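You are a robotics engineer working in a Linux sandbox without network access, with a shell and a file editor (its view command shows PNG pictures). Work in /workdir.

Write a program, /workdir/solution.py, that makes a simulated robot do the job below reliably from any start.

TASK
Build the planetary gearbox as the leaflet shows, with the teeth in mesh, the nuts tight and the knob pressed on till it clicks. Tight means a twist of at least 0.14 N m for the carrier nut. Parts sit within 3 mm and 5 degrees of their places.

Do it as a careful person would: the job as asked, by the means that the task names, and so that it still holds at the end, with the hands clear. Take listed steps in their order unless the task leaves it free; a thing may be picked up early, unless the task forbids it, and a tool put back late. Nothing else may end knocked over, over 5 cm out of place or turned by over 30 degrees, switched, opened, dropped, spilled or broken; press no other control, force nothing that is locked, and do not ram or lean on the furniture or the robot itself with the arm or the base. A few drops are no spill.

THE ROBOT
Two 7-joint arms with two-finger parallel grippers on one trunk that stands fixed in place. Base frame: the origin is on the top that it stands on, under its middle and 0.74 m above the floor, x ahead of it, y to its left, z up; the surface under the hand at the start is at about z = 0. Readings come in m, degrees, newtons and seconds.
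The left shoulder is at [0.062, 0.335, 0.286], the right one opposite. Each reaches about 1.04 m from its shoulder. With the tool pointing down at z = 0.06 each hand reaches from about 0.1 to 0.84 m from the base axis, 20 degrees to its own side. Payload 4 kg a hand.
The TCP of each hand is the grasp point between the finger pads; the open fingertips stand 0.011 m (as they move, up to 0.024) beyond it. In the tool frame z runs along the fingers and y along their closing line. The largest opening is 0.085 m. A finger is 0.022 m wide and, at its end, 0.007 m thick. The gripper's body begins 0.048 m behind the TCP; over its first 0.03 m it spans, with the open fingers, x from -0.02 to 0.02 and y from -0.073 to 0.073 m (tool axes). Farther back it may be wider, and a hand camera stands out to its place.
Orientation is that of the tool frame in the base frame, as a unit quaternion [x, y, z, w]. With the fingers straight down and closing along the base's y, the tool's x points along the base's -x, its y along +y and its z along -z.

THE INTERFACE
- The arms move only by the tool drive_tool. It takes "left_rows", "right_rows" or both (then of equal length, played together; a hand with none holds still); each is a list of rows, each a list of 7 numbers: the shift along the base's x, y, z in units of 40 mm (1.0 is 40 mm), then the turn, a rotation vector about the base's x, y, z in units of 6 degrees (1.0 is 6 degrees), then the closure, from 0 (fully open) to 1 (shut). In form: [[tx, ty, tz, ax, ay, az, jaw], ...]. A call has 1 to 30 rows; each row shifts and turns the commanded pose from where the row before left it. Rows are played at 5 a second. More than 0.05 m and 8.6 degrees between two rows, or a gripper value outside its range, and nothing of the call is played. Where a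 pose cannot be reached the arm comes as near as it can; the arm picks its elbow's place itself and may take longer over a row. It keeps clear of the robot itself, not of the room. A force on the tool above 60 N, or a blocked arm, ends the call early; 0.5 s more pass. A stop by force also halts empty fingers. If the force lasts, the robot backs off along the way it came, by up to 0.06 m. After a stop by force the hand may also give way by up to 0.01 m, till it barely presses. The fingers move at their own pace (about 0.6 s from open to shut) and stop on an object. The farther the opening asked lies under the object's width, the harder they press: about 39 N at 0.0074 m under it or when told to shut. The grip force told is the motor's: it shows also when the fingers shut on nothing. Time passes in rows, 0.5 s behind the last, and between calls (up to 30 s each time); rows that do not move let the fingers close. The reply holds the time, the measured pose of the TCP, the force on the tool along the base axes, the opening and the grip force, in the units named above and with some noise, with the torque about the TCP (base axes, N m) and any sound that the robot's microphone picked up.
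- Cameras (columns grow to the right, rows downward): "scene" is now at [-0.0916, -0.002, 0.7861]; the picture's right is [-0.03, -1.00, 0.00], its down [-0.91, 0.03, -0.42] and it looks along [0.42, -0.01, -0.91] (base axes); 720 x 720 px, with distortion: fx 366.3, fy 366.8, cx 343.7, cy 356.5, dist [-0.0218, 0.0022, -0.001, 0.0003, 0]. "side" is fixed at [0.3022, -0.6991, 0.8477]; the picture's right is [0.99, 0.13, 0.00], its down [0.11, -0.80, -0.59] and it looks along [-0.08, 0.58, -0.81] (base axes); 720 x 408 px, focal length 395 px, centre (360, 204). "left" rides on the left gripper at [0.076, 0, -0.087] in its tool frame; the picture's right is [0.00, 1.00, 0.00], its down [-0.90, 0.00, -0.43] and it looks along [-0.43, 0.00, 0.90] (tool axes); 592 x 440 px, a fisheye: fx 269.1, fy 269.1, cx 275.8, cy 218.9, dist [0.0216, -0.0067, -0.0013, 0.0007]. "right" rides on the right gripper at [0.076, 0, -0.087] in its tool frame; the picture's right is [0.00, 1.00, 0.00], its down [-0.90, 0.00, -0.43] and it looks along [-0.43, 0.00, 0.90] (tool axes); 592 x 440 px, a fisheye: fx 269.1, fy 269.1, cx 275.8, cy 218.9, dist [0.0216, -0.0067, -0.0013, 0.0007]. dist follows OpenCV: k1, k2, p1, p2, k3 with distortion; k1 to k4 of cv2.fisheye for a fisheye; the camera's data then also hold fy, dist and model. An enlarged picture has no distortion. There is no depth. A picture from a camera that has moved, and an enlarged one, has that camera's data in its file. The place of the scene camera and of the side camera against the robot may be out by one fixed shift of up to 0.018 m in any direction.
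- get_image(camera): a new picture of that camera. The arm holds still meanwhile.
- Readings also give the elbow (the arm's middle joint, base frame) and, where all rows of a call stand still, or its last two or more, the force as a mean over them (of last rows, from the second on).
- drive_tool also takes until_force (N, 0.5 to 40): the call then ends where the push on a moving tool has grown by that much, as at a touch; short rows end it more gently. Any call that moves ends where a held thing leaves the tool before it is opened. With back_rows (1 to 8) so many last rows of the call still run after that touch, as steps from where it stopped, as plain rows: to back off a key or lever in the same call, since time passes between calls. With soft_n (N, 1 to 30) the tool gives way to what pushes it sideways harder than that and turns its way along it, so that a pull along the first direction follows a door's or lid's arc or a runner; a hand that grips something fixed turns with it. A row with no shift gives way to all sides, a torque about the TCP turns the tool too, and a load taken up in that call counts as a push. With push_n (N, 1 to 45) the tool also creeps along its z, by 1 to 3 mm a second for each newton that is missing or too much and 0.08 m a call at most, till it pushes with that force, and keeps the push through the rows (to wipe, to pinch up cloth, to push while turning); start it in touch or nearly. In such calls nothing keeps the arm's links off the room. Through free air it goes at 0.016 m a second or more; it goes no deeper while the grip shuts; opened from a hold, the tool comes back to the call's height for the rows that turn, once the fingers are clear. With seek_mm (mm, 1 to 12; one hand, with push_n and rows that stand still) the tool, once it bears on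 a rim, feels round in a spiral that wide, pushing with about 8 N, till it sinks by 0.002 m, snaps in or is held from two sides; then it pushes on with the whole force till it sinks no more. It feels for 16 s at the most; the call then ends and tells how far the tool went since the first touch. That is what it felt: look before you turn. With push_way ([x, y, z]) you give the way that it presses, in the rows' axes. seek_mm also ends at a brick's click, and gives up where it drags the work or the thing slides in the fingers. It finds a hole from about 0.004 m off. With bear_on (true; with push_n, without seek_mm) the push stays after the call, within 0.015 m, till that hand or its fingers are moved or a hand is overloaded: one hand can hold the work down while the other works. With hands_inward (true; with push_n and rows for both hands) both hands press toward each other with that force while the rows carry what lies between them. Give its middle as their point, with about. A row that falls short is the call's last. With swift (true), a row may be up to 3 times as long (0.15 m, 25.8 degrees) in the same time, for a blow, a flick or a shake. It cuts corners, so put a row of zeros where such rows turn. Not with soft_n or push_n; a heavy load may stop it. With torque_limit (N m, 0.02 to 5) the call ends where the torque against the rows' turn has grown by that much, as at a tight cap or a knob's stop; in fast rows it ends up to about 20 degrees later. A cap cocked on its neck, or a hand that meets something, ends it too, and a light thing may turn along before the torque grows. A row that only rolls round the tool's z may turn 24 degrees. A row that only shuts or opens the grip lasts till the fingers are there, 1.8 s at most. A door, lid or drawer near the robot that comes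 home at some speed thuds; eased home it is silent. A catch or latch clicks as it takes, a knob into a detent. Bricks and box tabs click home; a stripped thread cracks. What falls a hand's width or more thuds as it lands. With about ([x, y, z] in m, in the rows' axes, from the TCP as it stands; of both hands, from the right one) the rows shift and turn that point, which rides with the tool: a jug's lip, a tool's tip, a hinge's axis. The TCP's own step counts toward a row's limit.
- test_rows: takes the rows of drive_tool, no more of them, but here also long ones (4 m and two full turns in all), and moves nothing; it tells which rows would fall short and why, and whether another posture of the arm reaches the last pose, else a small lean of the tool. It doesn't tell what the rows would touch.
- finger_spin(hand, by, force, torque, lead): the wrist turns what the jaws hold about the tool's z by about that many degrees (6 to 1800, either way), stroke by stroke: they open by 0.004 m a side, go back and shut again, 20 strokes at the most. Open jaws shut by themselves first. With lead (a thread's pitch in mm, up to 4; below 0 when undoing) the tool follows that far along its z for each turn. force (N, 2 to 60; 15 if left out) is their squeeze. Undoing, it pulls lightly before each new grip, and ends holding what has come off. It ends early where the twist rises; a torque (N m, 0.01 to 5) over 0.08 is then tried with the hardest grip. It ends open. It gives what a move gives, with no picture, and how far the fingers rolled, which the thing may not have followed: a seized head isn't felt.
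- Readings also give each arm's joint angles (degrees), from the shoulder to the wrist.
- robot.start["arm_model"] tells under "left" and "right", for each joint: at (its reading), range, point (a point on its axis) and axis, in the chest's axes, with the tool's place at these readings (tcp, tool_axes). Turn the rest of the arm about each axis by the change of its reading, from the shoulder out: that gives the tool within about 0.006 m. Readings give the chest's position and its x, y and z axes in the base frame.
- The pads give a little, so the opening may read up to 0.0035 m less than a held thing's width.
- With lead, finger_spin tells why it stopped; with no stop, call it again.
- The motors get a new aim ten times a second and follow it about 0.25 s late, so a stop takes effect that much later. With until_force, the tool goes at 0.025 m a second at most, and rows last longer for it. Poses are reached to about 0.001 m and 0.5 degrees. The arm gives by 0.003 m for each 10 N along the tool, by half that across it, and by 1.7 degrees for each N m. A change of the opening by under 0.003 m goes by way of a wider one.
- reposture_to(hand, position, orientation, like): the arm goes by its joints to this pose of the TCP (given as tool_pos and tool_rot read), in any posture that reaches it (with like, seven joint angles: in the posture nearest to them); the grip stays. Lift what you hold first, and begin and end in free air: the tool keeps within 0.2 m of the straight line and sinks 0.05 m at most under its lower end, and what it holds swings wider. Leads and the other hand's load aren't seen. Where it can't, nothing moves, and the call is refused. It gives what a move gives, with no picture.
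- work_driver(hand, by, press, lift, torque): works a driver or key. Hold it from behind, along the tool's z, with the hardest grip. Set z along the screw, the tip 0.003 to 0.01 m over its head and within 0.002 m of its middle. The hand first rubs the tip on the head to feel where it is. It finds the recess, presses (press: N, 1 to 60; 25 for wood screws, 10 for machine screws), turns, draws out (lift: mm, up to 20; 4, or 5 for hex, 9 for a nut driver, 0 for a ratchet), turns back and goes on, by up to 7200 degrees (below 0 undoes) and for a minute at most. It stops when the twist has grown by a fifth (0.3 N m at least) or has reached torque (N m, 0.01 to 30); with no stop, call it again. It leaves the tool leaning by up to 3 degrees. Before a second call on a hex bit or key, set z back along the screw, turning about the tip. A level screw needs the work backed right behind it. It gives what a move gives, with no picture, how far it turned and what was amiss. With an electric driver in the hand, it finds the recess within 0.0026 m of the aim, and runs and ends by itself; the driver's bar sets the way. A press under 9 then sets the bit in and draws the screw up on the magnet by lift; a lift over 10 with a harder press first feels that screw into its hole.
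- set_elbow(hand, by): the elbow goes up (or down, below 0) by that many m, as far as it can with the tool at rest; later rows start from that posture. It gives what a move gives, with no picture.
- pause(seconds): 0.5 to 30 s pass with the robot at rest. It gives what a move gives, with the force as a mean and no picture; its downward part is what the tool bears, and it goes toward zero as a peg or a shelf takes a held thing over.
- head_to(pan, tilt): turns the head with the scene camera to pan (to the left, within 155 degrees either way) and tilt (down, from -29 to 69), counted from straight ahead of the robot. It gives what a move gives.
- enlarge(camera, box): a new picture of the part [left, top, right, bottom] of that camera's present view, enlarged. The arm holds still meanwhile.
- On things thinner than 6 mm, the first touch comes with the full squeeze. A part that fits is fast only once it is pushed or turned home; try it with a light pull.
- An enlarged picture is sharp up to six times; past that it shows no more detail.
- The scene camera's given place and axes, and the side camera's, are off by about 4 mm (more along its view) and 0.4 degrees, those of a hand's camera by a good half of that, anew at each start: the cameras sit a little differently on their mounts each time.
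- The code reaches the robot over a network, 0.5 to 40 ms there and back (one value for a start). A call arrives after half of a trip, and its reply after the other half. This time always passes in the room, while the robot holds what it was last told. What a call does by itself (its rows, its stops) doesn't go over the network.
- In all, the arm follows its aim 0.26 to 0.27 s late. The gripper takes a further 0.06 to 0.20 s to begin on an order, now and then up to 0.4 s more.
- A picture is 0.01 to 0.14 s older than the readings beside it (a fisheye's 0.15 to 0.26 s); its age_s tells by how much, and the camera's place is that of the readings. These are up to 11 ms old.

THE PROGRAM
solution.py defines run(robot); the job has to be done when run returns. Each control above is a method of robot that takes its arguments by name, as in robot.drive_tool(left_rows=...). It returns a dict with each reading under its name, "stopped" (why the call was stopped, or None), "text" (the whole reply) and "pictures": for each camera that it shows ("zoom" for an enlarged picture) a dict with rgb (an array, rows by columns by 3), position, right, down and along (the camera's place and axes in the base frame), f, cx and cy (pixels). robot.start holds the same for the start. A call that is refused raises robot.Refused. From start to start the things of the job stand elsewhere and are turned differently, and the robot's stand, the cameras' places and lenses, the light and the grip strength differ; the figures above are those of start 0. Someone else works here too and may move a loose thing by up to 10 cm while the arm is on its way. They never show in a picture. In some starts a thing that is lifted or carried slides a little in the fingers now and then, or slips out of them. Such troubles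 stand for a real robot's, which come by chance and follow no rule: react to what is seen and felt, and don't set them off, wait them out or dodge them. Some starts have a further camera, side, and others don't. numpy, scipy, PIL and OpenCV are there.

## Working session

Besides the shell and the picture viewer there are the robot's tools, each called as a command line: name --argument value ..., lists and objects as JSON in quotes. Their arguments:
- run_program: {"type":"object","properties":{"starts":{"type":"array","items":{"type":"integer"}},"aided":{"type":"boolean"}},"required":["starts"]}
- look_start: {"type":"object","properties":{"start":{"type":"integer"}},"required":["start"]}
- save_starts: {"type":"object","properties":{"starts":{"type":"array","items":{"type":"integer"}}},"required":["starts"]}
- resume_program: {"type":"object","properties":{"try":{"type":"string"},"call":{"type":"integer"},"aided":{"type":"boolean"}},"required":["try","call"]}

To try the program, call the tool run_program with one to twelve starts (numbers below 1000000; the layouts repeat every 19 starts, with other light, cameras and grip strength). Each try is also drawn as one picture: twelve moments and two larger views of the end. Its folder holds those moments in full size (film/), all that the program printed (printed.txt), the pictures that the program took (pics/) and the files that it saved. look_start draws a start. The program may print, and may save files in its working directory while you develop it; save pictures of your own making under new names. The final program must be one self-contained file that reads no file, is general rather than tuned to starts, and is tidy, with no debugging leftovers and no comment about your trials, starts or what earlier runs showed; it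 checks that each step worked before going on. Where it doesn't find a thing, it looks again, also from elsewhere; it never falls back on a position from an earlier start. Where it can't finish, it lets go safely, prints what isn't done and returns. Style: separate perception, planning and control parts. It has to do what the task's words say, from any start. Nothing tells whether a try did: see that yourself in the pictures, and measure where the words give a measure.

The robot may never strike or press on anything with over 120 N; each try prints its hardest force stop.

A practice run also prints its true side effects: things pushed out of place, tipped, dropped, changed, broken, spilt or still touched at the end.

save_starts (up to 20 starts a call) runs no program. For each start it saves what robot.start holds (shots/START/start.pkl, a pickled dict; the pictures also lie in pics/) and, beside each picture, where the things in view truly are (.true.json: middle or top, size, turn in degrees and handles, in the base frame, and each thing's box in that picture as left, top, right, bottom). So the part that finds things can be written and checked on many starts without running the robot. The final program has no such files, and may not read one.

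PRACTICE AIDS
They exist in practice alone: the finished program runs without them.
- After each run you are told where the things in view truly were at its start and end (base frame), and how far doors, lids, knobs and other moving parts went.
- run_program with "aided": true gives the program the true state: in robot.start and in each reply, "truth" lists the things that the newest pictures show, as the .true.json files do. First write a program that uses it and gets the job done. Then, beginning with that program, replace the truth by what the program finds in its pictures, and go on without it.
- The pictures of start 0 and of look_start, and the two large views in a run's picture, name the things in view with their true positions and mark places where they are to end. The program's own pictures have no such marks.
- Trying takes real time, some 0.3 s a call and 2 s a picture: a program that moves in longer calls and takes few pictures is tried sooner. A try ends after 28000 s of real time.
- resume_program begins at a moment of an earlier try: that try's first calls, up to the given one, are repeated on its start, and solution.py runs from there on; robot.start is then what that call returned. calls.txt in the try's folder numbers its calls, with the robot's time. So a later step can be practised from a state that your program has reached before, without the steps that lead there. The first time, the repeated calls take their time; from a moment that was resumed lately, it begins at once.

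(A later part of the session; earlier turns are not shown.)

```bash
cd /workdir; cat src/a_kit.py; cat src/b_vision.py
```

```text
"""Builds the planetary gearbox that the leaflet shows.

The file runs from the kit's measures over perception and planning to control.
Lengths are in m and angles in degrees, in the base frame unless said otherwise.
"""
import re
from contextlib import contextmanager, suppress
from dataclasses import dataclass, field, replace
from functools import cache, cached_property, partial
from itertools import islice

import cv2
import numpy as np
from scipy.ndimage import gaussian_filter1d
from scipy.optimize import least_squares
from scipy.sparse.csgraph import dijkstra
from scipy.spatial.transform import Rotation

MM = 0.001
UP = np.array([0.0, 0.0, 1.0])
NOTHING = np.zeros((0, 4))            # an empty set of spheres or cylinders


class Setback(Exception):
    """A step went wrong in a way that another attempt may mend."""


# ======================================================================
# Geometry
# ======================================================================

def unit(angle):
    """The level unit vector with this heading."""
    a = np.radians(angle)
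    return np.stack([np.cos(a), np.sin(a), np.zeros_like(a)], -1)


def heading_of(vector):
    return np.degrees(np.arctan2(vector[..., 1], vector[..., 0]))


def nearest(angle, to, period=360):
    """The angle, shifted by whole periods to lie nearest to another."""
    return to + (angle - to + period / 2) % period - period / 2


def spin(axis, angle):
    """Rotation matrices about a unit axis."""
    x, y, z = axis
    k = np.array([[0, -z, y], [z, 0, -x], [-y, x, 0]])
    a = np.radians(angle)[..., None, None]
    return np.eye(3) + np.sin(a) * k + (1 - np.cos(a)) * (k @ k)


def leaning(axis):
    """The least rotation that takes the upright to a unit axis."""
    return spin(unit(heading_of(axis) + 90), np.degrees(np.arccos(np.clip(axis[2], -1, 1))))


def rotation_between(first, second):
    """The rotation vector, in degrees, that takes one set of axes to another."""
    return Rotation.from_matrix(second @ np.swapaxes(first, -1, -2)).as_rotvec(degrees=True)


def lattice(*lines):
    """All combinations of these coordinates, as rows."""
    return np.stack(np.meshgrid(*lines, indexing='ij'), -1).reshape(-1, len(lines))


def over(point, height):
    return np.array([point[0], point[1], height])


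def level_distance(a, b):
    return np.linalg.norm(np.asarray(a)[..., :2] - np.asarray(b)[..., :2], axis=-1)


# ======================================================================
# The kit
# ======================================================================

PLATE_HALF, PLATE_TOP, PLATE_BEVEL = 76 * MM, 14 * MM, 1.4 * MM
PIN_CIRCLE = 36 * MM
PIN_ANGLES = (0, 120, 240)
RACK_HALF, RACK_PITCH, PEG_TOP = (110 * MM, 20 * MM), 44 * MM, 12 * MM


def circles(*rows):
    """Level circles (x, y, radius, z), from mm."""
    return np.array(rows, float) * MM


def around(distance, radius, z, count=3):
    """Rows for circles() that stand evenly round the axis."""
    return [(*distance * unit(a)[:2], radius, z) for a in np.arange(count) * 360 / count]


def across(width, *heights, headings=range(0, 360, 10), at=(0, 0)):
    """Handles (point, closing line, width) with level closing lines, from mm."""
    return [(*np.append(at[:2], z) * MM, *unit(heading), width * MM) for z in heights for heading in headings]


def at_spokes(count, distance, width, heights, lines):
    """Such handles evenly round the axis, with closing lines at these angles to the spokes."""
    return [handle for spoke in np.arange(count) * 360 / count
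            for handle in across(width, *heights, headings=spoke + np.array(lines), at=distance * unit(spoke))]


def by_faces(height, radius):
    """Handles that close along the axis."""
    return [(*over(radius * unit(angle), height / 2) * MM, *sign * UP, height * MM) for angle in range(0, 360, 45) for sign in (1, -1)]


@dataclass(frozen=True)
class Tube:
    """A piece of a shape, in mm. A flat one is a mark on a face."""
    radius: float
    bottom: float
    top: float
    bore: float = 0.0
    coloured: bool = True
    at: tuple = (0, 0)


@dataclass(frozen=True, eq=False)
class Part:
    """A part of the kit, upright, with the origin in the middle of its foot."""
    name: str
    count: int
    colour: str
    rims: np.ndarray      # circular edges that show from above
    under: np.ndarray     # those that show from below
    paint: np.ndarray     # circles that lie on faces of its colour
    solids: np.ndarray    # upright cylinders that make up its bulk, by their top circles
    tubes: tuple          # its shape as it shows from any side
    middle: float         # height of its bulk's middle
    handles: list         # all ways to get hold of it
    width: float          # between the pads, in the grasp that can seat it
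    tips: float           # height of the fingertips over its foot
    offset: float = 0.0   # from its axis to the TCP, along the closing line
    period: float = 0.0   # turn after which it looks the same, if it isn't round
    twist: float = 0.0    # turn to and fro that helps it onto its seat
    side: float = 90.0    # the lean at which it rests on its side
    reversible: bool = False

    @property
    def radius(self):
        return (np.hypot(self.solids[:, 0], self.solids[:, 1]) + self.solids[:, 2]).max()

    @cached_property
    def bulk(self):
        """Points that fill it."""
        line = np.arange(-70, 70.1)
        points = lattice(line, line, np.arange(49.0))
        inside = [(abs(level_distance(points, tube.at) - (tube.radius + tube.bore) / 2) <= (tube.radius - tube.bore) / 2)
                  & (abs(points[:, 2] - (tube.top + tube.bottom) / 2) < (tube.top - tube.bottom) / 2 + 0.4) for tube in self.tubes]
        return points[np.any(inside, 0)] * MM

    def unrest(self, cosine):
        """How bad it is to let go of it at a lean: it should fall upright, or else be laid on its side."""
        lean = np.degrees(np.arccos(np.clip(abs(cosine) if self.reversible else cosine, -1, 1)))
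        return np.where(lean < 52, np.maximum(lean / 10, lean / 3 - 9), 10 + abs(lean - self.side) / 2)

    def drop(self, cosine):
        """How far its lowest point is under its middle, by the cosine of its lean."""
        sine = np.sqrt(np.maximum(1 - cosine**2, 0))
        return np.max([(self.middle - z * MM) * cosine + (tube.radius + np.hypot(*tube.at) / 2) * MM * sine
                       for tube in self.tubes for z in (tube.bottom, tube.top)], 0)


RING = Part('ring gear', 1, 'blue',
            rims=circles((0, 0, 65.75, 14.5), (0, 0, 57.5, 15)),
            under=NOTHING,
            paint=circles((0, 0, 62, 15)),
            solids=circles(*around(58.5, 7.5, 15, 40)),
            tubes=(Tube(66, 0, 15, bore=53),),
            middle=7.5 * MM, handles=at_spokes(36, 58.5, 14.8, [9], (0, 180)),
            width=14.8 * MM, tips=6 * MM, offset=58.5 * MM, reversible=True)
BEARING = Part('bearing', 5, 'dark',
               rims=circles((0, 0, 6.29, 7), (0, 0, 9.07, 7)),
               under=circles((0, 0, 6.29, 0), (0, 0, 9.07, 0)),
               paint=circles((0, 0, 7.7, 7)),
               solids=circles((0, 0, 11, 7)),
               tubes=(Tube(11, 0.1, 6.9, coloured=False), Tube(9.1, 0, 0, bore=6.3), Tube(9.1, 7, 7, bore=6.3)),
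               middle=3.5 * MM, handles=across(22, 4.5, 6) + by_faces(7, 5),
               width=22 * MM, tips=2 * MM, reversible=True)
SUN = Part('sun gear', 1, 'yellow',
           rims=circles((0, 0, 13.45, 22), (0, 0, 2.55, 48)),
           under=circles((0, 0, 11.3, 0)),
           paint=circles((0, 0, 11.5, 22), (0, 0, 9, 22)),
           solids=circles((0, 0, 20.5, 11), (0, 0, 14, 22), (0, 0, 4, 48)),
           tubes=(Tube(19, 0, 11), Tube(14, 11, 22), Tube(4, 22, 48, coloured=False)),
           middle=6 * MM, handles=across(40, 6) + across(28, 18) + across(8, 38),
           width=28 * MM, tips=13.5 * MM, side=113)
PLANET = Part('planet gear', 3, 'orange',
              rims=circles((0, 0, 13.66, 22), (0, 0, 5.07, 22), (0, 0, 4.5, 21.2)),
              under=circles((0, 0, 11.3, 0)),
              paint=circles((0, 0, 12, 22), (0, 0, 7, 22)),
              solids=circles((0, 0, 20.5, 11), (0, 0, 14, 22)),
              tubes=(Tube(19, 0, 11), Tube(14, 11, 22)),
              middle=6 * MM, handles=across(40, 6) + across(28, 17, 19.5) + by_faces(22, 7),
              width=28 * MM, tips=14.5 * MM, twist=14, side=124.5)
CARRIER = Part('carrier', 1, 'green',
               rims=circles((0, 0, 14.9, 10.4), (0, 0, 11.9, 11), (0, 0, 11.25, 9.4), *around(36, 2.8, 7)),
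               under=NOTHING,
               paint=circles((0, 0, 13.4, 11), *around(36, 5.5, 7), *around(23, 4, 7)),
               solids=circles((0, 0, 15, 11), *around(22, 8, 7), *around(36, 8.3, 7)),
               tubes=(Tube(15, 0, 11), *[Tube(8.5, 0, 7, at=row[:2]) for row in around(23, 0, 0) + around(36, 0, 0)]),
               middle=3.5 * MM, handles=at_spokes(3, 14.6, 59.5, [4.5], (0, 180)) + at_spokes(3, 35, 16.6, [4.5], (-105, -90, -75, 75, 90, 105)),
               width=59.5 * MM, tips=1.5 * MM, offset=14.6 * MM, period=120, twist=1.2)
NUT = Part('nut', 3, 'dark',
           rims=circles((0, 0, 4.3, 14), (0, 0, 2.67, 14)),
           under=circles((0, 0, 6.6, 0), (0, 0, 3.4, 0)),
           paint=circles((0, 0, 5.5, 14), (0, 0, 8, 14)),
           solids=circles((0, 0, 10, 14.4)),
           tubes=(Tube(7, 0, 4.5), Tube(9.7, 4.5, 14), Tube(4.3, 14.2, 14.2, bore=2.7, coloured=False)),
           middle=9.5 * MM, handles=across(19.5, 7, 11.5) + by_faces(14, 3),
           width=19.5 * MM, tips=6.5 * MM)
KNOB = Part('knob', 1, 'red',
            rims=circles((0, 0, 15.85, 15.5), (0, 0, 12.9, 17.7)),
            under=circles((0, 0, 4.2, 0)),
            paint=circles((0, 0, 14, 17), (0, 0, 8, 18)),
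            solids=circles((0, 0, 18, 11), (0, 0, 16, 18)),
            tubes=(Tube(17.5, 0, 12), Tube(15.5, 12, 17.5)),
            middle=6 * MM, handles=across(35, 6) + across(32, 13) + by_faces(18, 8),
            width=32 * MM, tips=10 * MM)
PARTS = (RING, BEARING, SUN, PLANET, CARRIER, NUT, KNOB)

BASE_SOLIDS = circles(*[(x, y, 11, 14) for x in np.linspace(-67, 67, 11) for y in np.linspace(-67, 67, 11)],
                      *around(68.7, 2.5, 18, 90), (0, 0, 4, 22), *around(36, 4, 39), *around(36, 2.6, 60))
RACK_SOLIDS = circles(*[(x, 0, 22, 6) for x in np.linspace(-92, 92, 11)],
                      *[(x, 0, 6, 21) for x in np.arange(-2, 3) * 44])


@dataclass(frozen=True, eq=False)
class Seat:
    """Where a part belongs on the base. Heights are those of its foot."""
    name: str
    part: Part
    pin: object           # the pin's angle on the base, or None for the middle
    entry: float          # where it meets the top of what it goes onto
    release: float        # how far the fingers can guide it
    height: float         # where it ends
    lines: tuple          # headings of the closing line, from the pin's, that keep the fingers clear

    def foot(self, base, height):
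        offset = np.zeros(3) if self.pin is None else PIN_CIRCLE * unit(base.yaw + self.pin)
        return base.foot + offset + height * UP

    def holds(self, thing, base, proud=None):
        """Whether a part is on this seat, and at most so far over its final height."""
        proud = proud or (2.6 if self.part.offset else 1.6) * MM
        return level_distance(thing.foot, self.foot(base, 0)) < 1.6 * MM and thing.foot[2] < self.height + proud


def on_pins(name, part, entry, release, height):
    return [Seat(f'{name} on pin {k + 1}', part, pin, entry * MM, release * MM, height * MM, (90,))
            for k, pin in enumerate(PIN_ANGLES)]


def in_middle(name, part, entry, release, height, line=90):
    return [Seat(name, part, None, entry * MM, release * MM, height * MM, tuple(line + pin for pin in PIN_ANGLES))]


LEAFLET = (in_middle('ring gear in the rim', RING, 18, 14, 14, line=60)
           + in_middle('bearing on the stub', BEARING, 22, 15.5, 15)
           + on_pins('bearing', BEARING, 60, 28.5, 15)
           + in_middle('sun gear on its bearing', SUN, 22, 15.5, 15)
           + on_pins('planet gear', PLANET, 60, 15.5, 15)
           + in_middle('carrier on the pins', CARRIER, 60, 39.5, 39, line=0)
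           + on_pins('nut', NUT, 60, 51.5, 46)
           + in_middle('bearing in the carrier', BEARING, 63, 49, 44.5)
           + in_middle('knob on the shaft', KNOB, 63, 52, 52))


@dataclass(eq=False)
class Thing:
    """Something seen on the table: a part, the base or the rack."""
    kind: object                  # a Part, 'base' or 'rack'
    foot: np.ndarray
    yaw: float = 0.0
    exact: bool = False           # measured close up
    lean: np.ndarray = field(default_factory=lambda: np.eye(3))
    doubt: int = 0                # grows when it isn't found where it should be
    unsure: bool = False          # it may have tipped over

    @classmethod
    def posed(cls, part, foot, axes):
        lean = leaning(axes[:, 2])
        return cls(part, foot, float(heading_of(lean.T @ axes[:, 0])), True, lean)

    @property
    def axes(self):
        return self.lean @ spin(UP, np.float64(self.yaw))

    @property
    def tipped(self):
        return bool(self.lean[2, 2] < np.cos(np.radians(1)))

    @property
    def footing(self):
        """The point under a part's middle, level with its lowest one."""
        return self.place(self.kind.middle * UP) - self.kind.drop(self.lean[2, 2]) * UP if self.tipped else self.foot

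    def agrees_with(self, other):
        """Whether both are measured, and have the same middle and the same axis."""
        apart = np.linalg.norm(self.place(self.kind.middle * UP) - other.place(self.kind.middle * UP))
        return self.exact and other.exact and apart < 2.5 * MM and abs(self.axes[:, 2] @ other.axes[:, 2]) > np.cos(np.radians(15))

    def place(self, points):
        """Points of its own frame in the base frame."""
        return self.foot + points @ self.axes.T

    def solids(self):
        """Its bulk as upright cylinders (x, y, radius, top)."""
        if self.kind is CARRIER and not self.exact:
            own = circles((0, 0, 45, 11))
        elif isinstance(self.kind, Part):
            own = self.kind.solids
        else:
            own = BASE_SOLIDS if self.kind == 'base' else RACK_SOLIDS
        own = np.vstack([own, own * [1, 1, 1, 0]]) if self.tipped else own
        tops = self.place(own[:, [0, 1, 3]])
        return np.column_stack([tops[:, :2], own[:, 2], tops[:, 2] + own[:, 2] * np.linalg.norm(self.lean[:2, 2])])


# ======================================================================
# Perception: cameras and colours
# ======================================================================

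# Log ratios red/green and blue/green, less those of the table top.
HUES = {'table': (0, 0), 'grey': (0.15, 0.15), 'blue': (-0.2, 0.5), 'yellow': (0.27, -0.85),
        'orange': (0.68, -0.45), 'red': (1.08, 0.03), 'green': (-0.48, -0.26)}
< truncated lines 334-782 >
...)
    grey = np.array(HUES['grey'], np.float32)
    hue = chroma(log)
    share = hue @ grey / (grey @ grey)
    other = (np.linalg.norm(hue - np.clip(share, -0.5, 1.3)[..., None] * grey, axis=-1) > 0.2) | (log.max(-1) < -1.5)
    return np.select([view.log.min(-1) > GLARE, other], [1, np.nan], np.clip(share, 0, 1)).astype(np.float32)


def locate_base(views, guess, spans=(4, 2, 1.5), calibrate=False):
    """Fits the outline of the base's plate, and with calibrate the camera's error too. None if it isn't there."""
    points, normals = outline(PLATE_HALF, PLATE_HALF, 50)
    points += (PLATE_TOP - PLATE_BEVEL) * UP
    camera = views[0].camera
    images = [greyness(view) for view in views]
    priors = np.array([0.03, 0.03, 10] + [0.003] * 3 + [0.007] * 3)
    start = camera.error

    def posed(x):
        x = x * priors[:len(x)]
        return Thing('base', guess.foot + [x[0], x[1], 0], guess.yaw + x[2], True), start + x[3:] if calibrate else start

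    x = np.zeros(9 if calibrate else 3)
    for span in np.array(spans) * MM:
        base, camera.error = posed(x)
        border, outward = base.place(points), base.place(normals) - base.foot
        edges = []
        for view, image in zip(views, images):
            pixels, across, strength = find_edges(view, image, border, outward, span, falling=True)
            edges.append((view, pixels, across, strength > min(0.2 * span / MM / 16, 0.08)))

        def misfit(x):
            base, error = posed(x)
            return np.concatenate([((view.project(base.place(points), error) - pixels) * across).sum(1)[seen]
                                   for view, pixels, across, seen in edges])

        def robust(x):
            e = misfit(x) / (span / 6)
            return np.concatenate([0.4 * np.sign(e) * np.sqrt(np.log1p(e * e)), x])

        x = least_squares(robust, x, diff_step=1e-4, x_scale=0.1, max_nfev=30).x
    sides = np.concatenate([np.flatnonzero(seen) // 50 for *_, seen in edges])[abs(misfit(x)) < 0.5 * MM]
    fitted = min(np.sum(sides % 2 == 0), np.sum(sides % 2 == 1)) >= 12 * len(views)
    base, camera.error = posed(x) if fitted else (None, start)
    return base


def turn_to_pins(views, base):
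    """The base, turned by the quarter turns that put its pins where the pictures have them."""
    points, normals = on_circles(circles(*around(36, 5.9, 15), *around(36, 1.6, 60)), 24)
    matchers = [Matcher(view, base.foot, 0.4 * MM) for view in views]
    turned = [Thing('base', base.foot, base.yaw + 90 * k, True) for k in range(4)]
    return max(turned, key=lambda b: sum(m.edge_score(b.place(points), b.place(normals) - b.foot, np.zeros((1, 3)))[0]
                                         for m in matchers))


# ======================================================================
# Perception: parts that may lie in any way
# ======================================================================

def cast(part, feet, axes, origin, rays):
    """For each pose of a part and each ray: how far off it meets the part, and whether that has its colour there."""
    rays, axis = rays.astype(np.float32), axes[:, :, 2].astype(np.float32)
    climb = axis @ rays.T + 1e-6
    spread = 1 - climb**2 + 1e-5
    depth, coloured = np.full(climb.shape, np.inf, np.float32), np.zeros(climb.shape, bool)
    for tube in part.tubes:
        start = ((origin - feet) / MM - axes[:, :, :2] @ tube.at).astype(np.float32)
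        height = (start * axis).sum(1, keepdims=True)
        closest = (height * climb - start @ rays.T) / spread
        miss = (start**2).sum(1, keepdims=True) - height**2 - closest**2 * spread
        ends = (tube.bottom - height) / climb, (tube.top - height) / climb
        along = np.clip(closest, np.minimum(*ends), np.maximum(*ends))
        meets = (miss + (along - closest)**2 * spread < tube.radius**2) & (along < depth)
        if tube.bore:
            meets &= miss + np.maximum((ends[0] - closest)**2, (ends[1] - closest)**2) * spread > tube.bore**2
        depth, coloured = np.where(meets, along, depth), np.where(meets, tube.coloured, coloured)
    return depth * MM, coloured


class Silhouette:
    """A part's colour round a place in a picture, less what the known things hide or account for."""

    def __init__(self, view, part, middle, reach, known, count=40):
        self.view, self.part, self.middle, self.origin = view, part, middle, view.origin
        self.distance = np.linalg.norm(middle - self.origin)
        self.step = 2 * reach / (count - 1)
        self.frame = leaning((middle - self.origin) / self.distance)
        line = np.linspace(-reach, reach, count)
        rays = np.stack(np.meshgrid(line, line, [self.distance]), -1).reshape(-1, 3) @ self.frame.T
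        self.rays = rays / np.linalg.norm(rays, axis=1, keepdims=True)
        mask = cv2.GaussianBlur(view.likeness(part, middle), (0, 0), 0.35 * self.step * view.scale(middle))
        colour = view.sample(mask, self.origin + rays)
        ignored = np.isnan(colour) | view.hidden(self.rays)
        for thing in known:
            if thing.kind == 'rack' and part is NUT:
                floor = (self.origin + self.rays * (0.003 - self.origin[2]) / self.rays[:, 2:] - thing.foot) @ thing.axes
                ignored |= (abs(floor[:, :2]) < np.add(RACK_HALF, 0.006)).all(1) & (colour > 0.3)
            elif isinstance(thing.kind, Part) and level_distance(thing.foot, middle) < thing.kind.radius + 2 * reach:
                shifts = np.vstack([np.zeros(3), 1.5 * MM * unit(np.arange(0, 360, 60))])
                depth, _ = cast(thing.kind, thing.foot + shifts, np.tile(thing.axes, (7, 1, 1)), self.origin, self.rays)
                ignored |= np.isfinite(depth).any(0) if thing.kind.colour == part.colour else depth[0] < self.distance - 0.008
        self.weight = (~ignored).astype(np.float32)
        self.colour = np.where(ignored, 0, colour).astype(np.float32)

    @cached_property
    def matcher(self):
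        return Matcher(self.view, self.middle, 0.035 * self.part.radius)

    def overlap(self, feet, axes):
        """For each pose, the area that model and picture share and that which either covers.

        Shadows look like a bearing's seal, so what lies beside a bearing counts for less.
        """
        depth, coloured = cast(self.part, feet, axes, self.origin, self.rays)
        shared, inside = coloured @ self.colour, np.isfinite(depth) @ self.colour
        outside = (self.colour.sum() - inside) * (0.3 if self.part is BEARING else 1)
        return np.array([shared, coloured @ self.weight + inside + outside - shared])

    def rim_score(self, feet, axes):
        """For each pose, how well the rims on the end that faces the camera show, and how far it faces the camera."""
        facing = axes[:, :, 2] @ -self.frame[:, 2]
        scores = np.zeros(len(feet))
        for rims, shown in ((self.part.rims, facing > 0), (self.part.under, facing < 0)):
            if len(rims) and shown.any():
                points, normals = on_circles(rims, 16)
                turns = axes[shown].transpose(0, 2, 1)
                scores[shown] = self.matcher.agreement(feet[shown, None] + points @ turns, np.cross(UP, normals) @ turns)
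        return scores, np.clip(2.5 * abs(facing) - 0.25, 0, 1)

    def fullness(self, points):
        """How much of the colour lies within the part's radius of each point."""
        count = round(np.sqrt(len(self.rays)))
        local = (points - self.origin) @ self.frame
        cells = local[..., :2] * self.distance / local[..., 2:] / self.step + (count - 1) / 2
        kernel = cv2.getStructuringElement(cv2.MORPH_ELLIPSE, (int(1.9 * self.part.radius / self.step) | 1,) * 2)
        return remap(cv2.filter2D(self.colour.reshape(count, count), -1, kernel / kernel.sum(), borderType=cv2.BORDER_CONSTANT), cells, 0)


def fit_pose(silhouettes, part, middle, lean):
    """Searches for the pose that agrees best with the pictures, from about this place and lean. Gives its score too."""
    random = np.random.default_rng(0)
    middles = np.tile(middle, (400, 1))
    turns = Rotation.from_euler('zyz', random.uniform([0, lean, 0], [360, lean, 360], (400, 3)), degrees=True)
    for spread in np.geomspace(1, 0.04, 14):
        middles = middles + random.normal(size=middles.shape) * spread * (0.002 + 0.1 * part.radius)
        turns = Rotation.from_rotvec(random.normal(size=middles.shape) * spread * 15, degrees=True) * turns
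        axes = turns.as_matrix()
        middles[:, 2] = np.maximum(middles[:, 2], part.drop(axes[:, 2, 2]) - MM)
        feet = middles - part.middle * axes[:, :, 2]
        shared, covered = sum(silhouette.overlap(feet, axes) for silhouette in silhouettes)
        rims, shown = np.stack([silhouette.rim_score(feet, axes) for silhouette in silhouettes], 1)
        scores = shared / (covered + 1) + 0.4 * ((rims * shown).sum(0) + 0.4) / (shown.sum(0) + 0.8)
        best = np.tile(np.argsort(-scores)[:20], 8)
        middles, turns = middles[best], turns[best]
    return settled(Thing.posed(part, feet[best[0]], axes[best[0]])), scores.max()


def locate_stray(views, part, place, span, known):
    """The likeliest pose, within span of a place, of a part that is none of the known things, and its score."""
    line = np.arange(-span, span + MM, 2.5 * MM)
    points = lattice(place[0] + line, place[1] + line, np.arange(5, 66, 3) * MM)
    reach = 1.5 * (span + part.radius) + 0.02
    fullness = sum(np.sqrt(Silhouette(view, part, over(place, 0.02), reach, known, int(reach / 0.7 / MM)).fullness(points) + 1e-3)
                   for view in views)
    leans = (0, 30) if part.offset else (0, 40, 80) if part.reversible else (0, 60, 120, 180)
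    fits, least = [], 0.65 * fullness.max()
    while len(fits) < 6 * len(leans) and fullness.max() > least:
        middle = points[fullness.argmax()]
        fullness[level_distance(points, middle) < 1.1 * part.radius] = 0
        silhouettes = [Silhouette(view, part, middle, 1.5 * part.radius, known) for view in views]
        fits += [fit_pose(silhouettes, part, middle, lean) for lean in leans]
    return max(fits, key=lambda fit: fit[1], default=(None, 0))


def settled(thing):
    """A fitted part with the upper face for its top, if both are alike, and standing flat if it does within the fit's error."""
    part = thing.kind
    middle, axis = thing.place(part.middle * UP), thing.lean[:, 2]
    axis = -axis if axis[2] < 0 and part.reversible else axis
    axis = UP if axis[2] > np.cos(max(2 * MM / part.radius, 0.04)) else axis
    foot = middle - part.middle * axis
    for floor in (0, PLATE_TOP) if axis is UP else ():
        foot[2] = floor if -2 * MM < foot[2] - floor < 1.5 * MM else foot[2]
    return Thing(part, foot, thing.yaw, True, leaning(axis))


# ======================================================================
# Perception: what is known of the table
# ======================================================================

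class Scene:
    """The room, the base with what is built on it, and the things that lie about."""

    def __init__(self):
        self.room = Room()
        self.base = self.rack = None
        self.loose, self.built = [], []
        self.surveyed = False         # what turns up after that may have fallen

    def things(self):
        things = [thing for thing in (self.base, self.rack, *self.loose) if thing and thing.doubt < 2]
        return things + [Thing(seat.part, seat.foot(self.base, seat.height), self.base.yaw, True) for seat in self.built]

    def solids(self, but=None):
        return np.vstack([thing.solids() for thing in self.things() if thing is not but] + [NOTHING])

    def lying(self, part, unsure=False):
        return [thing for thing in self.loose if thing.kind is part and thing.doubt < 2 and thing.unsure == unsure]

    def lacks(self, part):
        """Whether fewer of a part are known than the kit has."""
        return len(self.lying(part)) + sum(seat.part is part for seat in self.built) < part.count

    def seat_of(self, thing):
        """The free seat that a bearing has fallen onto, if any. There it stays, for the fingers can't get round it."""
        return next((seat for seat in LEAFLET if seat.part is thing.kind is BEARING and seat not in self.built
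                     and np.linalg.norm(thing.foot - seat.foot(self.base, seat.height)) < 2 * MM), None)

    def add(self, thing):
        """Notes a part that has been measured, in place of what was supposed to lie there."""
        self.loose = [other for other in self.loose if level_distance(other.footing, thing.footing) > 0.016
                      or other.exact and not other.unsure and other.doubt < 2] + [thing]

    def update(self, overview):
        seen = overview.things(self.room)
        for thing in seen:
            if thing.kind == 'base' and not (self.base and level_distance(self.base.foot, thing.foot) < 0.02):
                thing.yaw = nearest(thing.yaw, self.base.yaw, 90) if self.base else thing.yaw
                self.base = thing
            elif thing.kind == 'rack' and not (self.rack and level_distance(self.rack.foot, thing.foot) < 0.018):
                self.move_rack(thing)
        taken = np.vstack([thing.solids() for thing in (self.base, self.rack, *self.lying(BEARING)) if thing] + [NOTHING])
        new = [thing for thing in seen if isinstance(thing.kind, Part) and (level_distance(taken, thing.foot) > taken[:, 2] + 0.004).all()]
        gone = []
        for thing in self.loose:
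            near = [other for other in new if other.kind is thing.kind and level_distance(other.foot, thing.footing) < 0.018]
            if near:
                new.remove(near[0])
                thing.doubt -= thing.doubt > near[0].doubt
            elif thing.kind is not BEARING and not thing.tipped and thing.foot[2] < 0.005:
                gone += [thing] * bool(overview.shows(thing, thing.kind.radius + 0.02))
        for thing in gone:
            thing.doubt += 1 + any(other.kind is thing.kind for other in new)
        if self.surveyed and self.lacks(BEARING):
            new += [Thing(BEARING, speck.foot) for speck in new if speck.kind is NUT]
        for thing in new:
            thing.unsure = self.surveyed
        self.loose = [thing for thing in self.loose if thing.doubt < 3] + new

    def move_rack(self, rack):
        """Notes the rack's place, and that of the bearings on it."""
        pegs = np.array([(k * RACK_PITCH, 0, PEG_TOP) for k in range(-2, 3)])
        if self.rack:
            rack.yaw = nearest(rack.yaw, self.rack.yaw, 180)
            for thing in [thing for thing in self.loose if thing.kind is BEARING]:
                distances = np.linalg.norm(self.rack.place(pegs) - thing.foot, axis=1)
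                if distances.min() < 0.02:
                    thing.foot, thing.exact, thing.unsure, thing.doubt = rack.place(pegs)[distances.argmin()], False, False, 0
        else:
            self.loose += [Thing(BEARING, foot) for foot in rack.place(pegs)]
        self.rack = rack
```

```bash
cd /workdir; sed -n 1,250p src/b_vision.py
```

```text
# ======================================================================
# Perception: cameras and colours
# ======================================================================

# Log ratios red/green and blue/green, less those of the table top.
HUES = {'table': (0, 0), 'grey': (0.15, 0.15), 'blue': (-0.2, 0.5), 'yellow': (0.27, -0.85),
        'orange': (0.68, -0.45), 'red': (1.08, 0.03), 'green': (-0.48, -0.26)}
LABELS = {name: k for k, name in enumerate([*HUES, 'dark', 'unseen'])}
GLARE = np.log(235)
CAMERA_MOUNT = np.array([75.8, 0, -86.7]) * MM
CAMERA_AXES = np.array([[0, 1, 0], [-0.9027, 0, -0.4302], [-0.4302, 0, 0.9027]]).T


def remap(image, pixels, outside=np.nan):
    """Samples a float image at pixels of any shape."""
    flat = pixels.reshape(-1, 2).astype(np.float32)
    grid = np.resize(flat, (len(flat) // 1000 + 1, 1000, 2))
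    values = cv2.remap(image, grid, None, cv2.INTER_LINEAR, borderValue=[outside] * 4)
    return values.reshape(-1, *image.shape[2:])[:len(flat)].reshape(pixels.shape[:-1] + image.shape[2:])


def chroma(log):
    return np.stack([log[..., 0] - log[..., 1], log[..., 2] - log[..., 1]], -1)


class Camera:
    """What has been learnt about a camera: its error on the mount and how it renders the table's colour."""

    def __init__(self):
        self.error = np.zeros(6)      # shift (m) and turn (rad) in its own axes
        self.shift = np.zeros(3)      # shift in the base frame
        self.table = None
        self.calibrated = False


class View:
    """A picture with its geometry."""

    def __init__(self, picture, camera):
        self.picture, self.camera = picture, camera
        u, _, vt = np.linalg.svd(np.array([picture['right'], picture['down'], picture['along']]).T)
        self.given_axes = u @ vt
        self.given_origin = np.array(picture['position'], float)

    def frame(self, error=None):
        error = self.camera.error if error is None else error
        origin = self.given_origin + self.given_axes @ error[:3] + self.camera.shift
        return origin, self.given_axes @ Rotation.from_rotvec(error[3:]).as_matrix()

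    @property
    def origin(self):
        return self.frame()[0]

    def project(self, points, error=None):
        """Pixels of points; far outside the picture for those behind the camera."""
        origin, axes = self.frame(error)
        local = (points - origin) @ axes
        depth = np.maximum(local[..., 2], 1e-6)
        x, y = local[..., 0] / depth, local[..., 1] / depth
        picture = self.picture
        if picture.get('model') == 'fisheye':
            k, r = picture['dist'], np.hypot(x, y) + 1e-12
            t = np.arctan(r)
            gain = np.where(t < 1.05, t * (1 + k[0] * t**2 + k[1] * t**4 + k[2] * t**6 + k[3] * t**8) / r, 100)
            x, y = x * gain, y * gain
        elif 'dist' in picture:
            k1, k2, p1, p2, k3 = picture['dist']
            s = np.minimum(x * x + y * y, 4)
            gain = 1 + k1 * s + k2 * s**2 + k3 * s**3
            x, y = x * gain + 2 * p1 * x * y + p2 * (s + 2 * x * x), y * gain + p1 * (s + 2 * y * y) + 2 * p2 * x * y
        pixels = np.stack([picture['cx'] + picture['f'] * x, picture['cy'] + picture.get('fy', picture['f']) * y], -1)
        return np.clip(pixels - 0.5, -1e4, 1e4)

    def sample(self, image, points, outside=np.nan):
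        return remap(image, self.project(points), outside)

    def hidden(self, rays):
        """Which rays of a hand's camera end on its open fingers."""
        local = rays @ self.given_axes @ CAMERA_AXES.T
        tips = CAMERA_MOUNT + local * (0.012 - CAMERA_MOUNT[2]) / local[:, 2:]
        return (tips[:, 0] < 0.014) & (abs(tips[:, 1]) > 0.038)

    def scale(self, point):
        """Pixels per m at a point."""
        return self.picture['f'] / np.linalg.norm(point - self.origin)

    @cached_property
    def log(self):
        return np.log(cv2.GaussianBlur(self.picture['rgb'].astype(np.float32), (0, 0), 0.6) + 8)

    @cached_property
    def bright(self):
        """The log brightness of the picture's light, plain areas."""
        return min(np.percentile(self.log.max(-1), 95), self.camera.table[1] + 0.2)

    def learn_table_colour(self, points):
        """Takes the commonest light colour at these points for the table's."""
        log = self.sample(self.log, points).reshape(-1, 3)
        log = log[log[:, 1] > 4.2]
        if len(log) < 300:
            raise Setback('the table is not in view')
        hue = chroma(log)
        alike = np.linalg.norm(hue[::len(hue) // 200, None] - hue, axis=-1) < 0.04
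        self.camera.table = np.median(log[alike[alike.sum(1).argmax()]], 0)

    def labels(self, log, light):
        """The colour class of each log colour, where the bare table has this log brightness."""
        hue = chroma(log - self.camera.table)
        shade = log.max(-1) - light
        nearest_hue = np.stack([np.linalg.norm(hue - h, axis=-1) for h in HUES.values()]).argmin(0)
        dull = (nearest_hue <= LABELS['grey']) | (shade < -1.5)
        cases = {'unseen': np.isnan(shade), 'grey': log.min(-1) > GLARE, 'dark': dull & (shade < -0.62)}
        return np.select(list(cases.values()), [LABELS[name] for name in cases], nearest_hue).astype(np.uint8)

    def mask(self, colour):
        """Where the picture has a colour, as a float image."""
        if colour == 'dark':
            return (self.log.max(-1) < self.bright - 0.55).astype(np.float32)
        way = np.subtract(HUES[colour], HUES['grey'])
        hue = chroma(self.log - self.camera.table) - HUES['grey']
        depth = hue @ way / np.linalg.norm(way)
        return ((depth > (0.42 if colour == 'green' else 0.28)) & (depth > 0.87 * np.linalg.norm(hue, axis=-1))).astype(np.float32)

    def likeness(self, part, near):
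        """Where the picture looks like the coloured faces of a part near some point, from 0 to 1."""
        if part.colour != 'dark':
            return self.mask(part.colour)
        light = self.log.max(-1)
        dull = np.linalg.norm(chroma(self.log - self.camera.table) - HUES['grey'], axis=-1) < 0.25
        if part is BEARING:
            seal = cv2.getStructuringElement(cv2.MORPH_ELLIPSE, (int(4.5 * MM * self.scale(near)) | 1,) * 2)
            return (dull & (cv2.morphologyEx(light, cv2.MORPH_BLACKHAT, seal) > 0.35)).astype(np.float32)
        return (dull * np.clip((self.bright - 0.2 - light) / 0.7, 0, 1)).astype(np.float32)


# ======================================================================
# Perception: the table from afar
# ======================================================================

CELL = 2.5 * MM
MAP = np.stack(np.meshgrid(np.arange(-0.5, 1.0, CELL), np.arange(-1.0, 1.0, CELL), [0.008], indexing='ij'), -1)[:, :, 0]
AHEAD = np.s_[240:380:2, 260:540:2]


def disc(radius, step=CELL):
    size = 2 * int(round(radius / step)) + 1
    return cv2.getStructuringElement(cv2.MORPH_ELLIPSE, (size, size))


def cell_of(point):
    index = np.round((np.asarray(point)[:2] - MAP[0, 0, :2]) / CELL).astype(int)
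    return tuple(np.clip(index, 0, np.array(MAP.shape[:2]) - 1))


def hidden_by(spheres, origin):
    """The map cells that these spheres (x, y, z, radius) hide from a point."""
    rays = (MAP[::3, ::3] - origin).astype(np.float32)
    rays /= np.linalg.norm(rays, axis=-1, keepdims=True)
    hidden = np.zeros(rays.shape[:2], bool)
    for centre, radius in zip((spheres[:, :3] - origin).astype(np.float32), spheres[:, 3]):
        distance = np.linalg.norm(centre)
        if distance > 1.2 * radius + 0.01:
            hidden |= rays @ centre > np.sqrt(distance**2 - radius**2)
    return cv2.resize(hidden.astype(np.uint8), MAP.shape[1::-1], interpolation=cv2.INTER_NEAREST) > 0


class Overview:
    """A picture laid out on the table's plane and sorted into colours."""

    def __init__(self, view, robot_spheres):
        self.view = view
        hidden = hidden_by(robot_spheres, view.origin)
        if view.camera.table is None:
            view.learn_table_colour(MAP[AHEAD][~hidden[AHEAD]])
        log = view.sample(view.log, MAP)
        tint = cv2.blur(np.nan_to_num(log) - view.camera.table.astype(np.float32), (3, 3))
        plain = (np.linalg.norm(chroma(tint), axis=-1) < 0.06) & (abs(tint[..., 1]) < 0.33) & ~hidden
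        self.table = cv2.morphologyEx(plain.astype(np.uint8), cv2.MORPH_OPEN, disc(0.008)) > 0
        weight = cv2.blur(self.table.astype(np.float32), (41, 41))
        total = cv2.blur(np.where(self.table[..., None], log, 0).astype(np.float32), (41, 41))
        bare = (total + 0.02 * view.camera.table) / (weight[..., None] + 0.02)
        self.labels = view.labels(log, bare[..., 1])
        self.contrast = abs(log - bare).max(-1) + 2 * np.linalg.norm(chroma(log - bare), axis=-1)
        self.masked = hidden | (self.labels == LABELS['unseen'])
        sharp = view.picture['f'] * view.origin[2] / ((MAP - view.origin)**2).sum(-1) > 1 / (5 * MM)
        self.clearance = sharp * CELL * cv2.distanceTransform((~self.masked).astype(np.uint8), cv2.DIST_L2, 5)

    def shows(self, thing, margin):
        """Whether the picture shows the table sharply for this far round a thing's middle."""
        return self.clearance[cell_of(thing.foot)] > margin

    def blobs(self, colour, allowed, gaps=CELL):
        """The patches of a colour, each as the map points in it."""
        mask = ((self.labels == LABELS[colour]) & allowed).astype(np.uint8)
        count, index, stats, _ = cv2.connectedComponentsWithStats(cv2.morphologyEx(mask, cv2.MORPH_CLOSE, disc(gaps)))
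        for k in range(1, count):
            if stats[k, cv2.CC_STAT_AREA] * CELL**2 > (7 * MM)**2:
                yield MAP[index == k]

    def things(self, room):
        """What lies on the table where it can be seen well."""
        free = room.open_table(MAP)
        found = []
        for part, least, most in ((RING, 0.09, 0.17), (SUN, 0.02, 0.08), (PLANET, 0.02, 0.08),
                                  (CARRIER, 0.04, 0.11), (KNOB, 0.018, 0.065)):
            for points in self.blobs(part.colour, free, 2 * CELL):
                centre = circle_centre(points) if part is RING else points.mean(0) * [1, 1, 0]
                if least < bounding_box(points)[1][0] < most and len(points) * CELL**2 > (15 * MM)**2:
                    lobes = (((points - centre) @ [1, 1j, 0])**3).sum()
                    found.append(Thing(part, centre, np.angle(lobes, deg=True) / 3 if part.period else 0.0))
        found += self.oblongs('base', (PLATE_HALF, PLATE_HALF), 'grey', free) + self.oblongs('rack', RACK_HALF, 'dark', free)
        bulk = np.vstack([thing.solids() for thing in found] + [NOTHING])
        found += [Thing(NUT, spot) for spot in self.specks(free) if (level_distance(bulk, spot) > bulk[:, 2] + 0.008).all()]
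        for thing in found:
            thing.doubt = 0 if self.shows(thing, 0.025) else 1
        return [thing for thing in found if self.shows(thing, 0.01) and self.stands_alone(thing)]

    def specks(self, free):
        """Places where something of a nut's size differs from the table round it."""
        inner, outer = disc(0.0075).astype(np.float32), disc(0.027) - np.pad(disc(0.017), 4).astype(np.float32)
        contrast = np.fmin(self.contrast, 0.8).astype(np.float32)
        shown = (~self.masked).astype(np.float32)
        round_about = cv2.filter2D(contrast * shown, -1, outer) / (cv2.filter2D(shown, -1, outer) + 1e-3)
        scores = cv2.filter2D(contrast, -1, inner / inner.sum()) - round_about
        dull = np.isin(self.labels, [LABELS[name] for name in ('table', 'grey', 'dark')]).astype(np.float32)
        peaks = (scores == cv2.dilate(scores, disc(0.015))) & (scores > 0.36) & (round_about < 0.3)
        peaks &= (cv2.blur(dull, (9, 9)) > 0.7) & ~self.masked
        return MAP[peaks & (cv2.erode(free.astype(np.uint8), disc(0.015)) > 0)] * [1, 1, 0]

    def oblongs(self, kind, half, colour, free):
        """The thing with this outline, if the picture has its colour inside of it and the table outside."""
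        shown = free & ~self.masked
        table = self.labels == LABELS['table']
        image = cv2.blur((((self.labels == LABELS[colour]) * 1.0 - table) * shown).astype(np.float32), (3, 3))
        points, normals = outline(*half, 12)
        probes = np.vstack([points - 0.005 * normals, points + 0.005 * normals])
        weights = np.repeat([1, -1], len(points)) / len(points)

        def best_of(centres, yaws):
            scores = np.array([remap(image, (centres[:, None] + probes @ spin(UP, yaw).T - MAP[0, 0])[..., 1::-1] / CELL, 0) @ weights
                               for yaw in yaws])
            turn, place = np.unravel_index(scores.argmax(), scores.shape)
            return scores.max(), centres[place], yaws[turn]

        centres = MAP[::2, ::2][cv2.blur((shown & ~table).astype(np.float32), (9, 9))[::2, ::2] > 0.8] * [1, 1, 0]
        if not len(centres):
            return []
        _, centre, yaw = best_of(centres, np.arange(0, 90 if half[0] == half[1] else 180, 4.0))
```

```bash
cd /workdir; sed -n 250,465p src/b_vision.py
```

```text
        _, centre, yaw = best_of(centres, np.arange(0, 90 if half[0] == half[1] else 180, 4.0))
        nearby = lattice(range(-5, 6), range(-5, 6), [0]) * MM
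        score, centre, yaw = best_of(centre + nearby, yaw + np.arange(-4, 4.1, 0.5))
        return [Thing(kind, centre, yaw)] if score > 1.15 else []

    def stands_alone(self, thing):
        """Whether the table shows round a part, as it doesn't round one that is printed or built in."""
        if not isinstance(thing.kind, Part):
            return True
        cells = [cell_of(thing.foot + (thing.kind.radius + 0.017) * unit(a)) for a in range(0, 360, 15)]
        shown = [self.labels[cell] == LABELS['table'] for cell in cells if not self.masked[cell]]
        return sum(shown) > 0.3 * len(shown)


def outline(half_length, half_breadth, count):
    """Points on the sides of a rectangle, so many on each, and the outward normals there."""
    normals = np.repeat(unit(np.arange(4) * 90.0), count, 0)
    points = normals + np.cross(UP, normals) * np.tile(np.linspace(-0.92, 0.92, count), 4)[:, None]
    return points * [half_length, half_breadth, 0], normals


def bounding_box(points):
    """Middle, (length, breadth) and heading of the least rectangle round some points."""
    (x, y), (a, b), angle = cv2.minAreaRect(points[:, :2].astype(np.float32))
    return np.array([x, y, 0]), (max(a, b) + CELL, min(a, b) + CELL), angle if a >= b else angle + 90


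def circle_centre(points):
    terms = np.column_stack([2 * points[:, :2], np.ones(len(points))])
    return np.append(np.linalg.lstsq(terms, (points[:, :2]**2).sum(1), rcond=None)[0][:2], 0)


def camera_shift(origin, seen, known):
    """The shift of a camera that takes the places it has seen to the known ones."""
    pairs = [(a.foot, b.foot) for a in seen for b in known
             if a.kind == b.kind and level_distance(a.foot, b.foot) < 0.035]
    if not pairs:
        return np.zeros(3)
    a, b = np.array(pairs).transpose(1, 0, 2)

    def misfit(shift):
        moved = origin + shift + (a - origin) * (origin[2] + shift[2]) / origin[2]
        return np.concatenate([(moved - b)[:, :2].ravel() / 0.003, shift / 0.015])

    return least_squares(misfit, np.zeros(3), loss='soft_l1').x


def read_room(overviews, shoulders):
    """The table's edges and the leaflet's foot, from where the table's colour shows."""
    table = np.any([overview.table for overview in overviews], 0).astype(np.uint8)
    _, index, stats, _ = cv2.connectedComponentsWithStats(table)
    table = index == 1 + stats[1:, cv2.CC_STAT_AREA].argmax()
    centre, _, yaw = bounding_box(MAP[table])
    ahead = unit(nearest(yaw + 90, heading_of(centre), 180))
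    across = np.cross(UP, ahead)
    edges = [(normal, (MAP[table] @ normal).max() + CELL) for normal in (ahead, -ahead, across, -across)]
    walls = []
    for normal, limit in edges:
        beyond = (abs(MAP @ normal - limit - 0.03) < 0.01) & (level_distance(MAP, centre) < 0.7)
        labels = np.concatenate([overview.labels[beyond & ~overview.masked] for overview in overviews])
        if (limit - shoulders @ normal).min() > 0.13 and np.sum(labels == LABELS['dark']) <= 0.2 * len(labels):
            walls.append((normal, limit))
    feet = []
    for place in np.arange(-edges[3][1] + 0.05, edges[2][1] - 0.05, 0.005):
        line = place * across + (edges[0][1] - np.arange(0.15, 0.36, CELL))[:, None] * ahead
        shows = [table[cell_of(point)] for point in line]
        if any(shows) and not shows[0]:
            feet.append(line[shows.index(True)] + 0.004 * ahead)
    return Room(edges, walls, longest_line(np.array(feet), heading_of(ahead)) if len(feet) > 30 else None)


def longest_line(points, heading):
    """Middle, normal and half length of the line, about square to a heading, that most of the points lie on."""
    normals = unit(heading + np.arange(-20, 20.1, 0.5))
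    depths = normals @ points.T
    near = abs(depths[:, :, None] - depths[:, None]) < 0.005
    turn, through = np.unravel_index(near.sum(-1).argmax(), depths.shape)
    normal, along = normals[turn], np.cross(UP, normals[turn])
    first, last = np.sort(points[near[turn, through]] @ along)[[0, -1]]
    return normal * depths[turn, through] + along * (first + last) / 2, normal, (last - first) / 2


# ======================================================================
# Perception: parts and base close up
# ======================================================================

def on_circles(rows, count):
    """Points on level circles, and the outward normals there."""
    normals = np.tile(unit(np.arange(count) * 360 / count), (len(rows), 1))
    rows = np.repeat(rows, count, 0)
    return rows[:, [0, 1, 3]] + normals * rows[:, 2:3], normals


class Matcher:
    """Scores places of a model by the edges and colours that a picture has there."""

    def __init__(self, view, near, blur):
        self.view = view
        scale = view.scale(near)
        self.sigma = max(blur * scale, 0.7)
        smooth = cv2.GaussianBlur(view.log, (0, 0), self.sigma)
        gx, gy = (cv2.Sobel(smooth, cv2.CV_32F, *order, scale=self.sigma / 8) for order in ((1, 0), (0, 1)))
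        xx, yy, xy = (gx * gx).sum(-1), (gy * gy).sum(-1), (gx * gy).sum(-1)
        self.edges = np.stack([xx - yy, 2 * xy], -1) / (xx + yy + 0.035**2)[..., None]

    def agreement(self, points, tangents, shifts=0.0):
        """How well the picture's edges run along the tangents, on average over each set of shifted points."""
        middle = points + np.mean(shifts, 0) if np.ndim(shifts) else points
        run = self.view.project(middle + tangents * MM) - self.view.project(middle)
        angle = 2 * np.arctan2(run[..., 0], -run[..., 1])
        found = self.view.sample(self.edges, points + shifts, 0)
        return np.maximum(found[..., 0] * np.cos(angle) + found[..., 1] * np.sin(angle), 0).mean(-1)

    def edge_score(self, points, normals, shifts):
        """For each shift, how well the picture's edges run along level ones with these normals."""
        return self.agreement(points, np.cross(UP, normals), shifts[:, None])

    def part_score(self, thing, shifts, mask):
        (rims, normals), (paint, _) = on_circles(thing.kind.rims, 24), on_circles(thing.kind.paint, 12)
        painted = self.view.sample(mask, thing.place(paint) + shifts[:, None], 0).mean(1)
        scores = painted.copy()
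        worth = painted >= 0.6 * painted.max()
        scores[worth] += 2 * self.edge_score(thing.place(rims), thing.place(normals) - thing.foot, shifts[worth])
        return scores


def find_edges(view, image, points, normals, span, falling=False):
    """Looks along each normal for the clearest edge. Gives its pixel, the normal in pixels per m, and its strength."""
    steps = np.linspace(-span, span, 33)
    profile = view.sample(image, points[:, None] + steps[:, None] * normals[:, None])
    slope = gaussian_filter1d(profile, 1.3, axis=1, order=1, mode='nearest')
    strength = np.nan_to_num(-slope if falling else np.linalg.norm(slope, axis=-1))
    k = (strength * (1 - 0.5 * (steps / span)**2))[:, 1:-1].argmax(1) + 1
    a, b, c = (strength[np.arange(len(k)), k + d] for d in (-1, 0, 1))
    offset = steps[k] + (steps[1] - steps[0]) * np.clip(0.5 * (a - c) / np.minimum(a - 2 * b + c, -1e-9), -1, 1)
    run = view.project(points + np.cross(UP, normals) * MM) - view.project(points)
    across = run[:, ::-1] * [1, -1] / (np.linalg.norm(run, axis=1, keepdims=True) + 1e-9)
    return view.project(points + offset[:, None] * normals), across / view.scale(points.mean(0)), b * (b >= np.maximum(a, c))


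def refine_part(view, thing, slack, hinge):
    """Fits a part's rims to the picture. Gives the part and the share of the rims that found their edge.

    slack holds how far it may lie from the guess: along z (m), and turned about the hinge and across it (degrees).
    """
    points, normals = on_circles(thing.kind.rims, 60)
    top = UP * thing.kind.rims[0, 3]
    priors = np.array([0.01, 0.01, slack[0], slack[1], slack[2], 10 if thing.kind.period else 0.001])

    def posed(x):
        x = x * priors
        lean = Rotation.from_rotvec(x[3] * hinge + x[4] * np.cross(UP, hinge), degrees=True).as_matrix() @ thing.lean
        return Thing(thing.kind, thing.foot + x[:3] + (thing.lean - lean) @ top, thing.yaw + x[5], True, lean)

    x = np.zeros(6)
    wide = 2.5 if thing.kind is RING else 1
    for span in np.array([1.1, 0.8, 0.6]) * MM * wide:
        now = posed(x)
        pixels, across, strength = find_edges(view, view.log, now.place(points), now.place(normals) - now.foot, span)
        seen = strength > 0.12 * span / MM / 16

        def misfit(x):
            return ((view.project(posed(x).place(points)) - pixels) * across).sum(1)[seen] / (0.15 * MM * wide)

        def robust(x):
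            e = misfit(x)
            return np.concatenate([0.4 * np.sign(e) * np.sqrt(np.log1p(e * e)), x])

        x = least_squares(robust, x, diff_step=1e-4, x_scale=0.1, max_nfev=25).x
    return posed(x), (abs(misfit(x)) < 1.5).sum() / len(points)


def locate_part(view, guess, span, heights=(0,), slack=(0.3 * MM, 0.1, 0.1), hinge=unit(0), turn=0):
    """Searches for a part within span of the guess, at these heights over it and turned by up to turn.

    Gives None if the part isn't there.
    """
    part = guess.kind
    step = (1.2 if part in (RING, CARRIER) else 0.8) * MM
    matcher, mask = Matcher(view, guess.foot, 0.45 * step), view.mask(part.colour)
    line = np.arange(-int(span / step), int(span / step) + 1) * step
    best, best_score = None, -1
    for height in heights:
        shifts = lattice(line, line, [height])
        for yaw in guess.yaw + np.arange(-turn, turn + 1, 2):
            scores = matcher.part_score(Thing(part, guess.foot, yaw, lean=guess.lean), shifts, mask)
            if scores.max() > best_score:
                best, best_score = Thing(part, guess.foot + shifts[scores.argmax()], yaw, lean=guess.lean), scores.max()
    thing, support = refine_part(view, best, slack, hinge)
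    painted = view.sample(mask, thing.place(on_circles(part.paint, 24)[0]), 0).mean()
    return thing if support > 0.25 and painted > 0.5 else None


def locate_on_seat(view, seat, base):
    """The part that sits on a seat or is stuck above it, or None."""
    seated = Thing(seat.part, seat.foot(base, seat.height), base.yaw, True)
    for heights in ([0], np.arange(0, seat.entry - seat.height + 3 * MM, 2 * MM)):
        thing = locate_part(view, seated, 0.003, heights=heights)
        if thing:
            ray = thing.foot + thing.kind.rims[0, 3] * UP - view.origin
            thing.foot = thing.foot + ray * ((seated.foot - thing.foot)[:2] @ ray[:2]) / (ray[:2] @ ray[:2])
            if seat.holds(thing, base):
                break
    return thing


def greyness(view):
    """An image that is 1 on bare metal, 0 on the table and undefined on other colours."""
    log = cv2.GaussianBlur(view.log, (0, 0), 0.8) - view.camera.table.astype(np.float32)
    grey = np.array(HUES['grey'], np.float32)
    hue = chroma(log)
    share = hue @ grey / (grey @ grey)
    other = (np.linalg.norm(hue - np.clip(share, -0.5, 1.3)[..., None] * grey, axis=-1) > 0.2) | (log.max(-1) < -1.5)
    return np.select([view.log.min(-1) > GLARE, other], [1, np.nan], np.clip(share, 0, 1)).astype(np.float32)
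```

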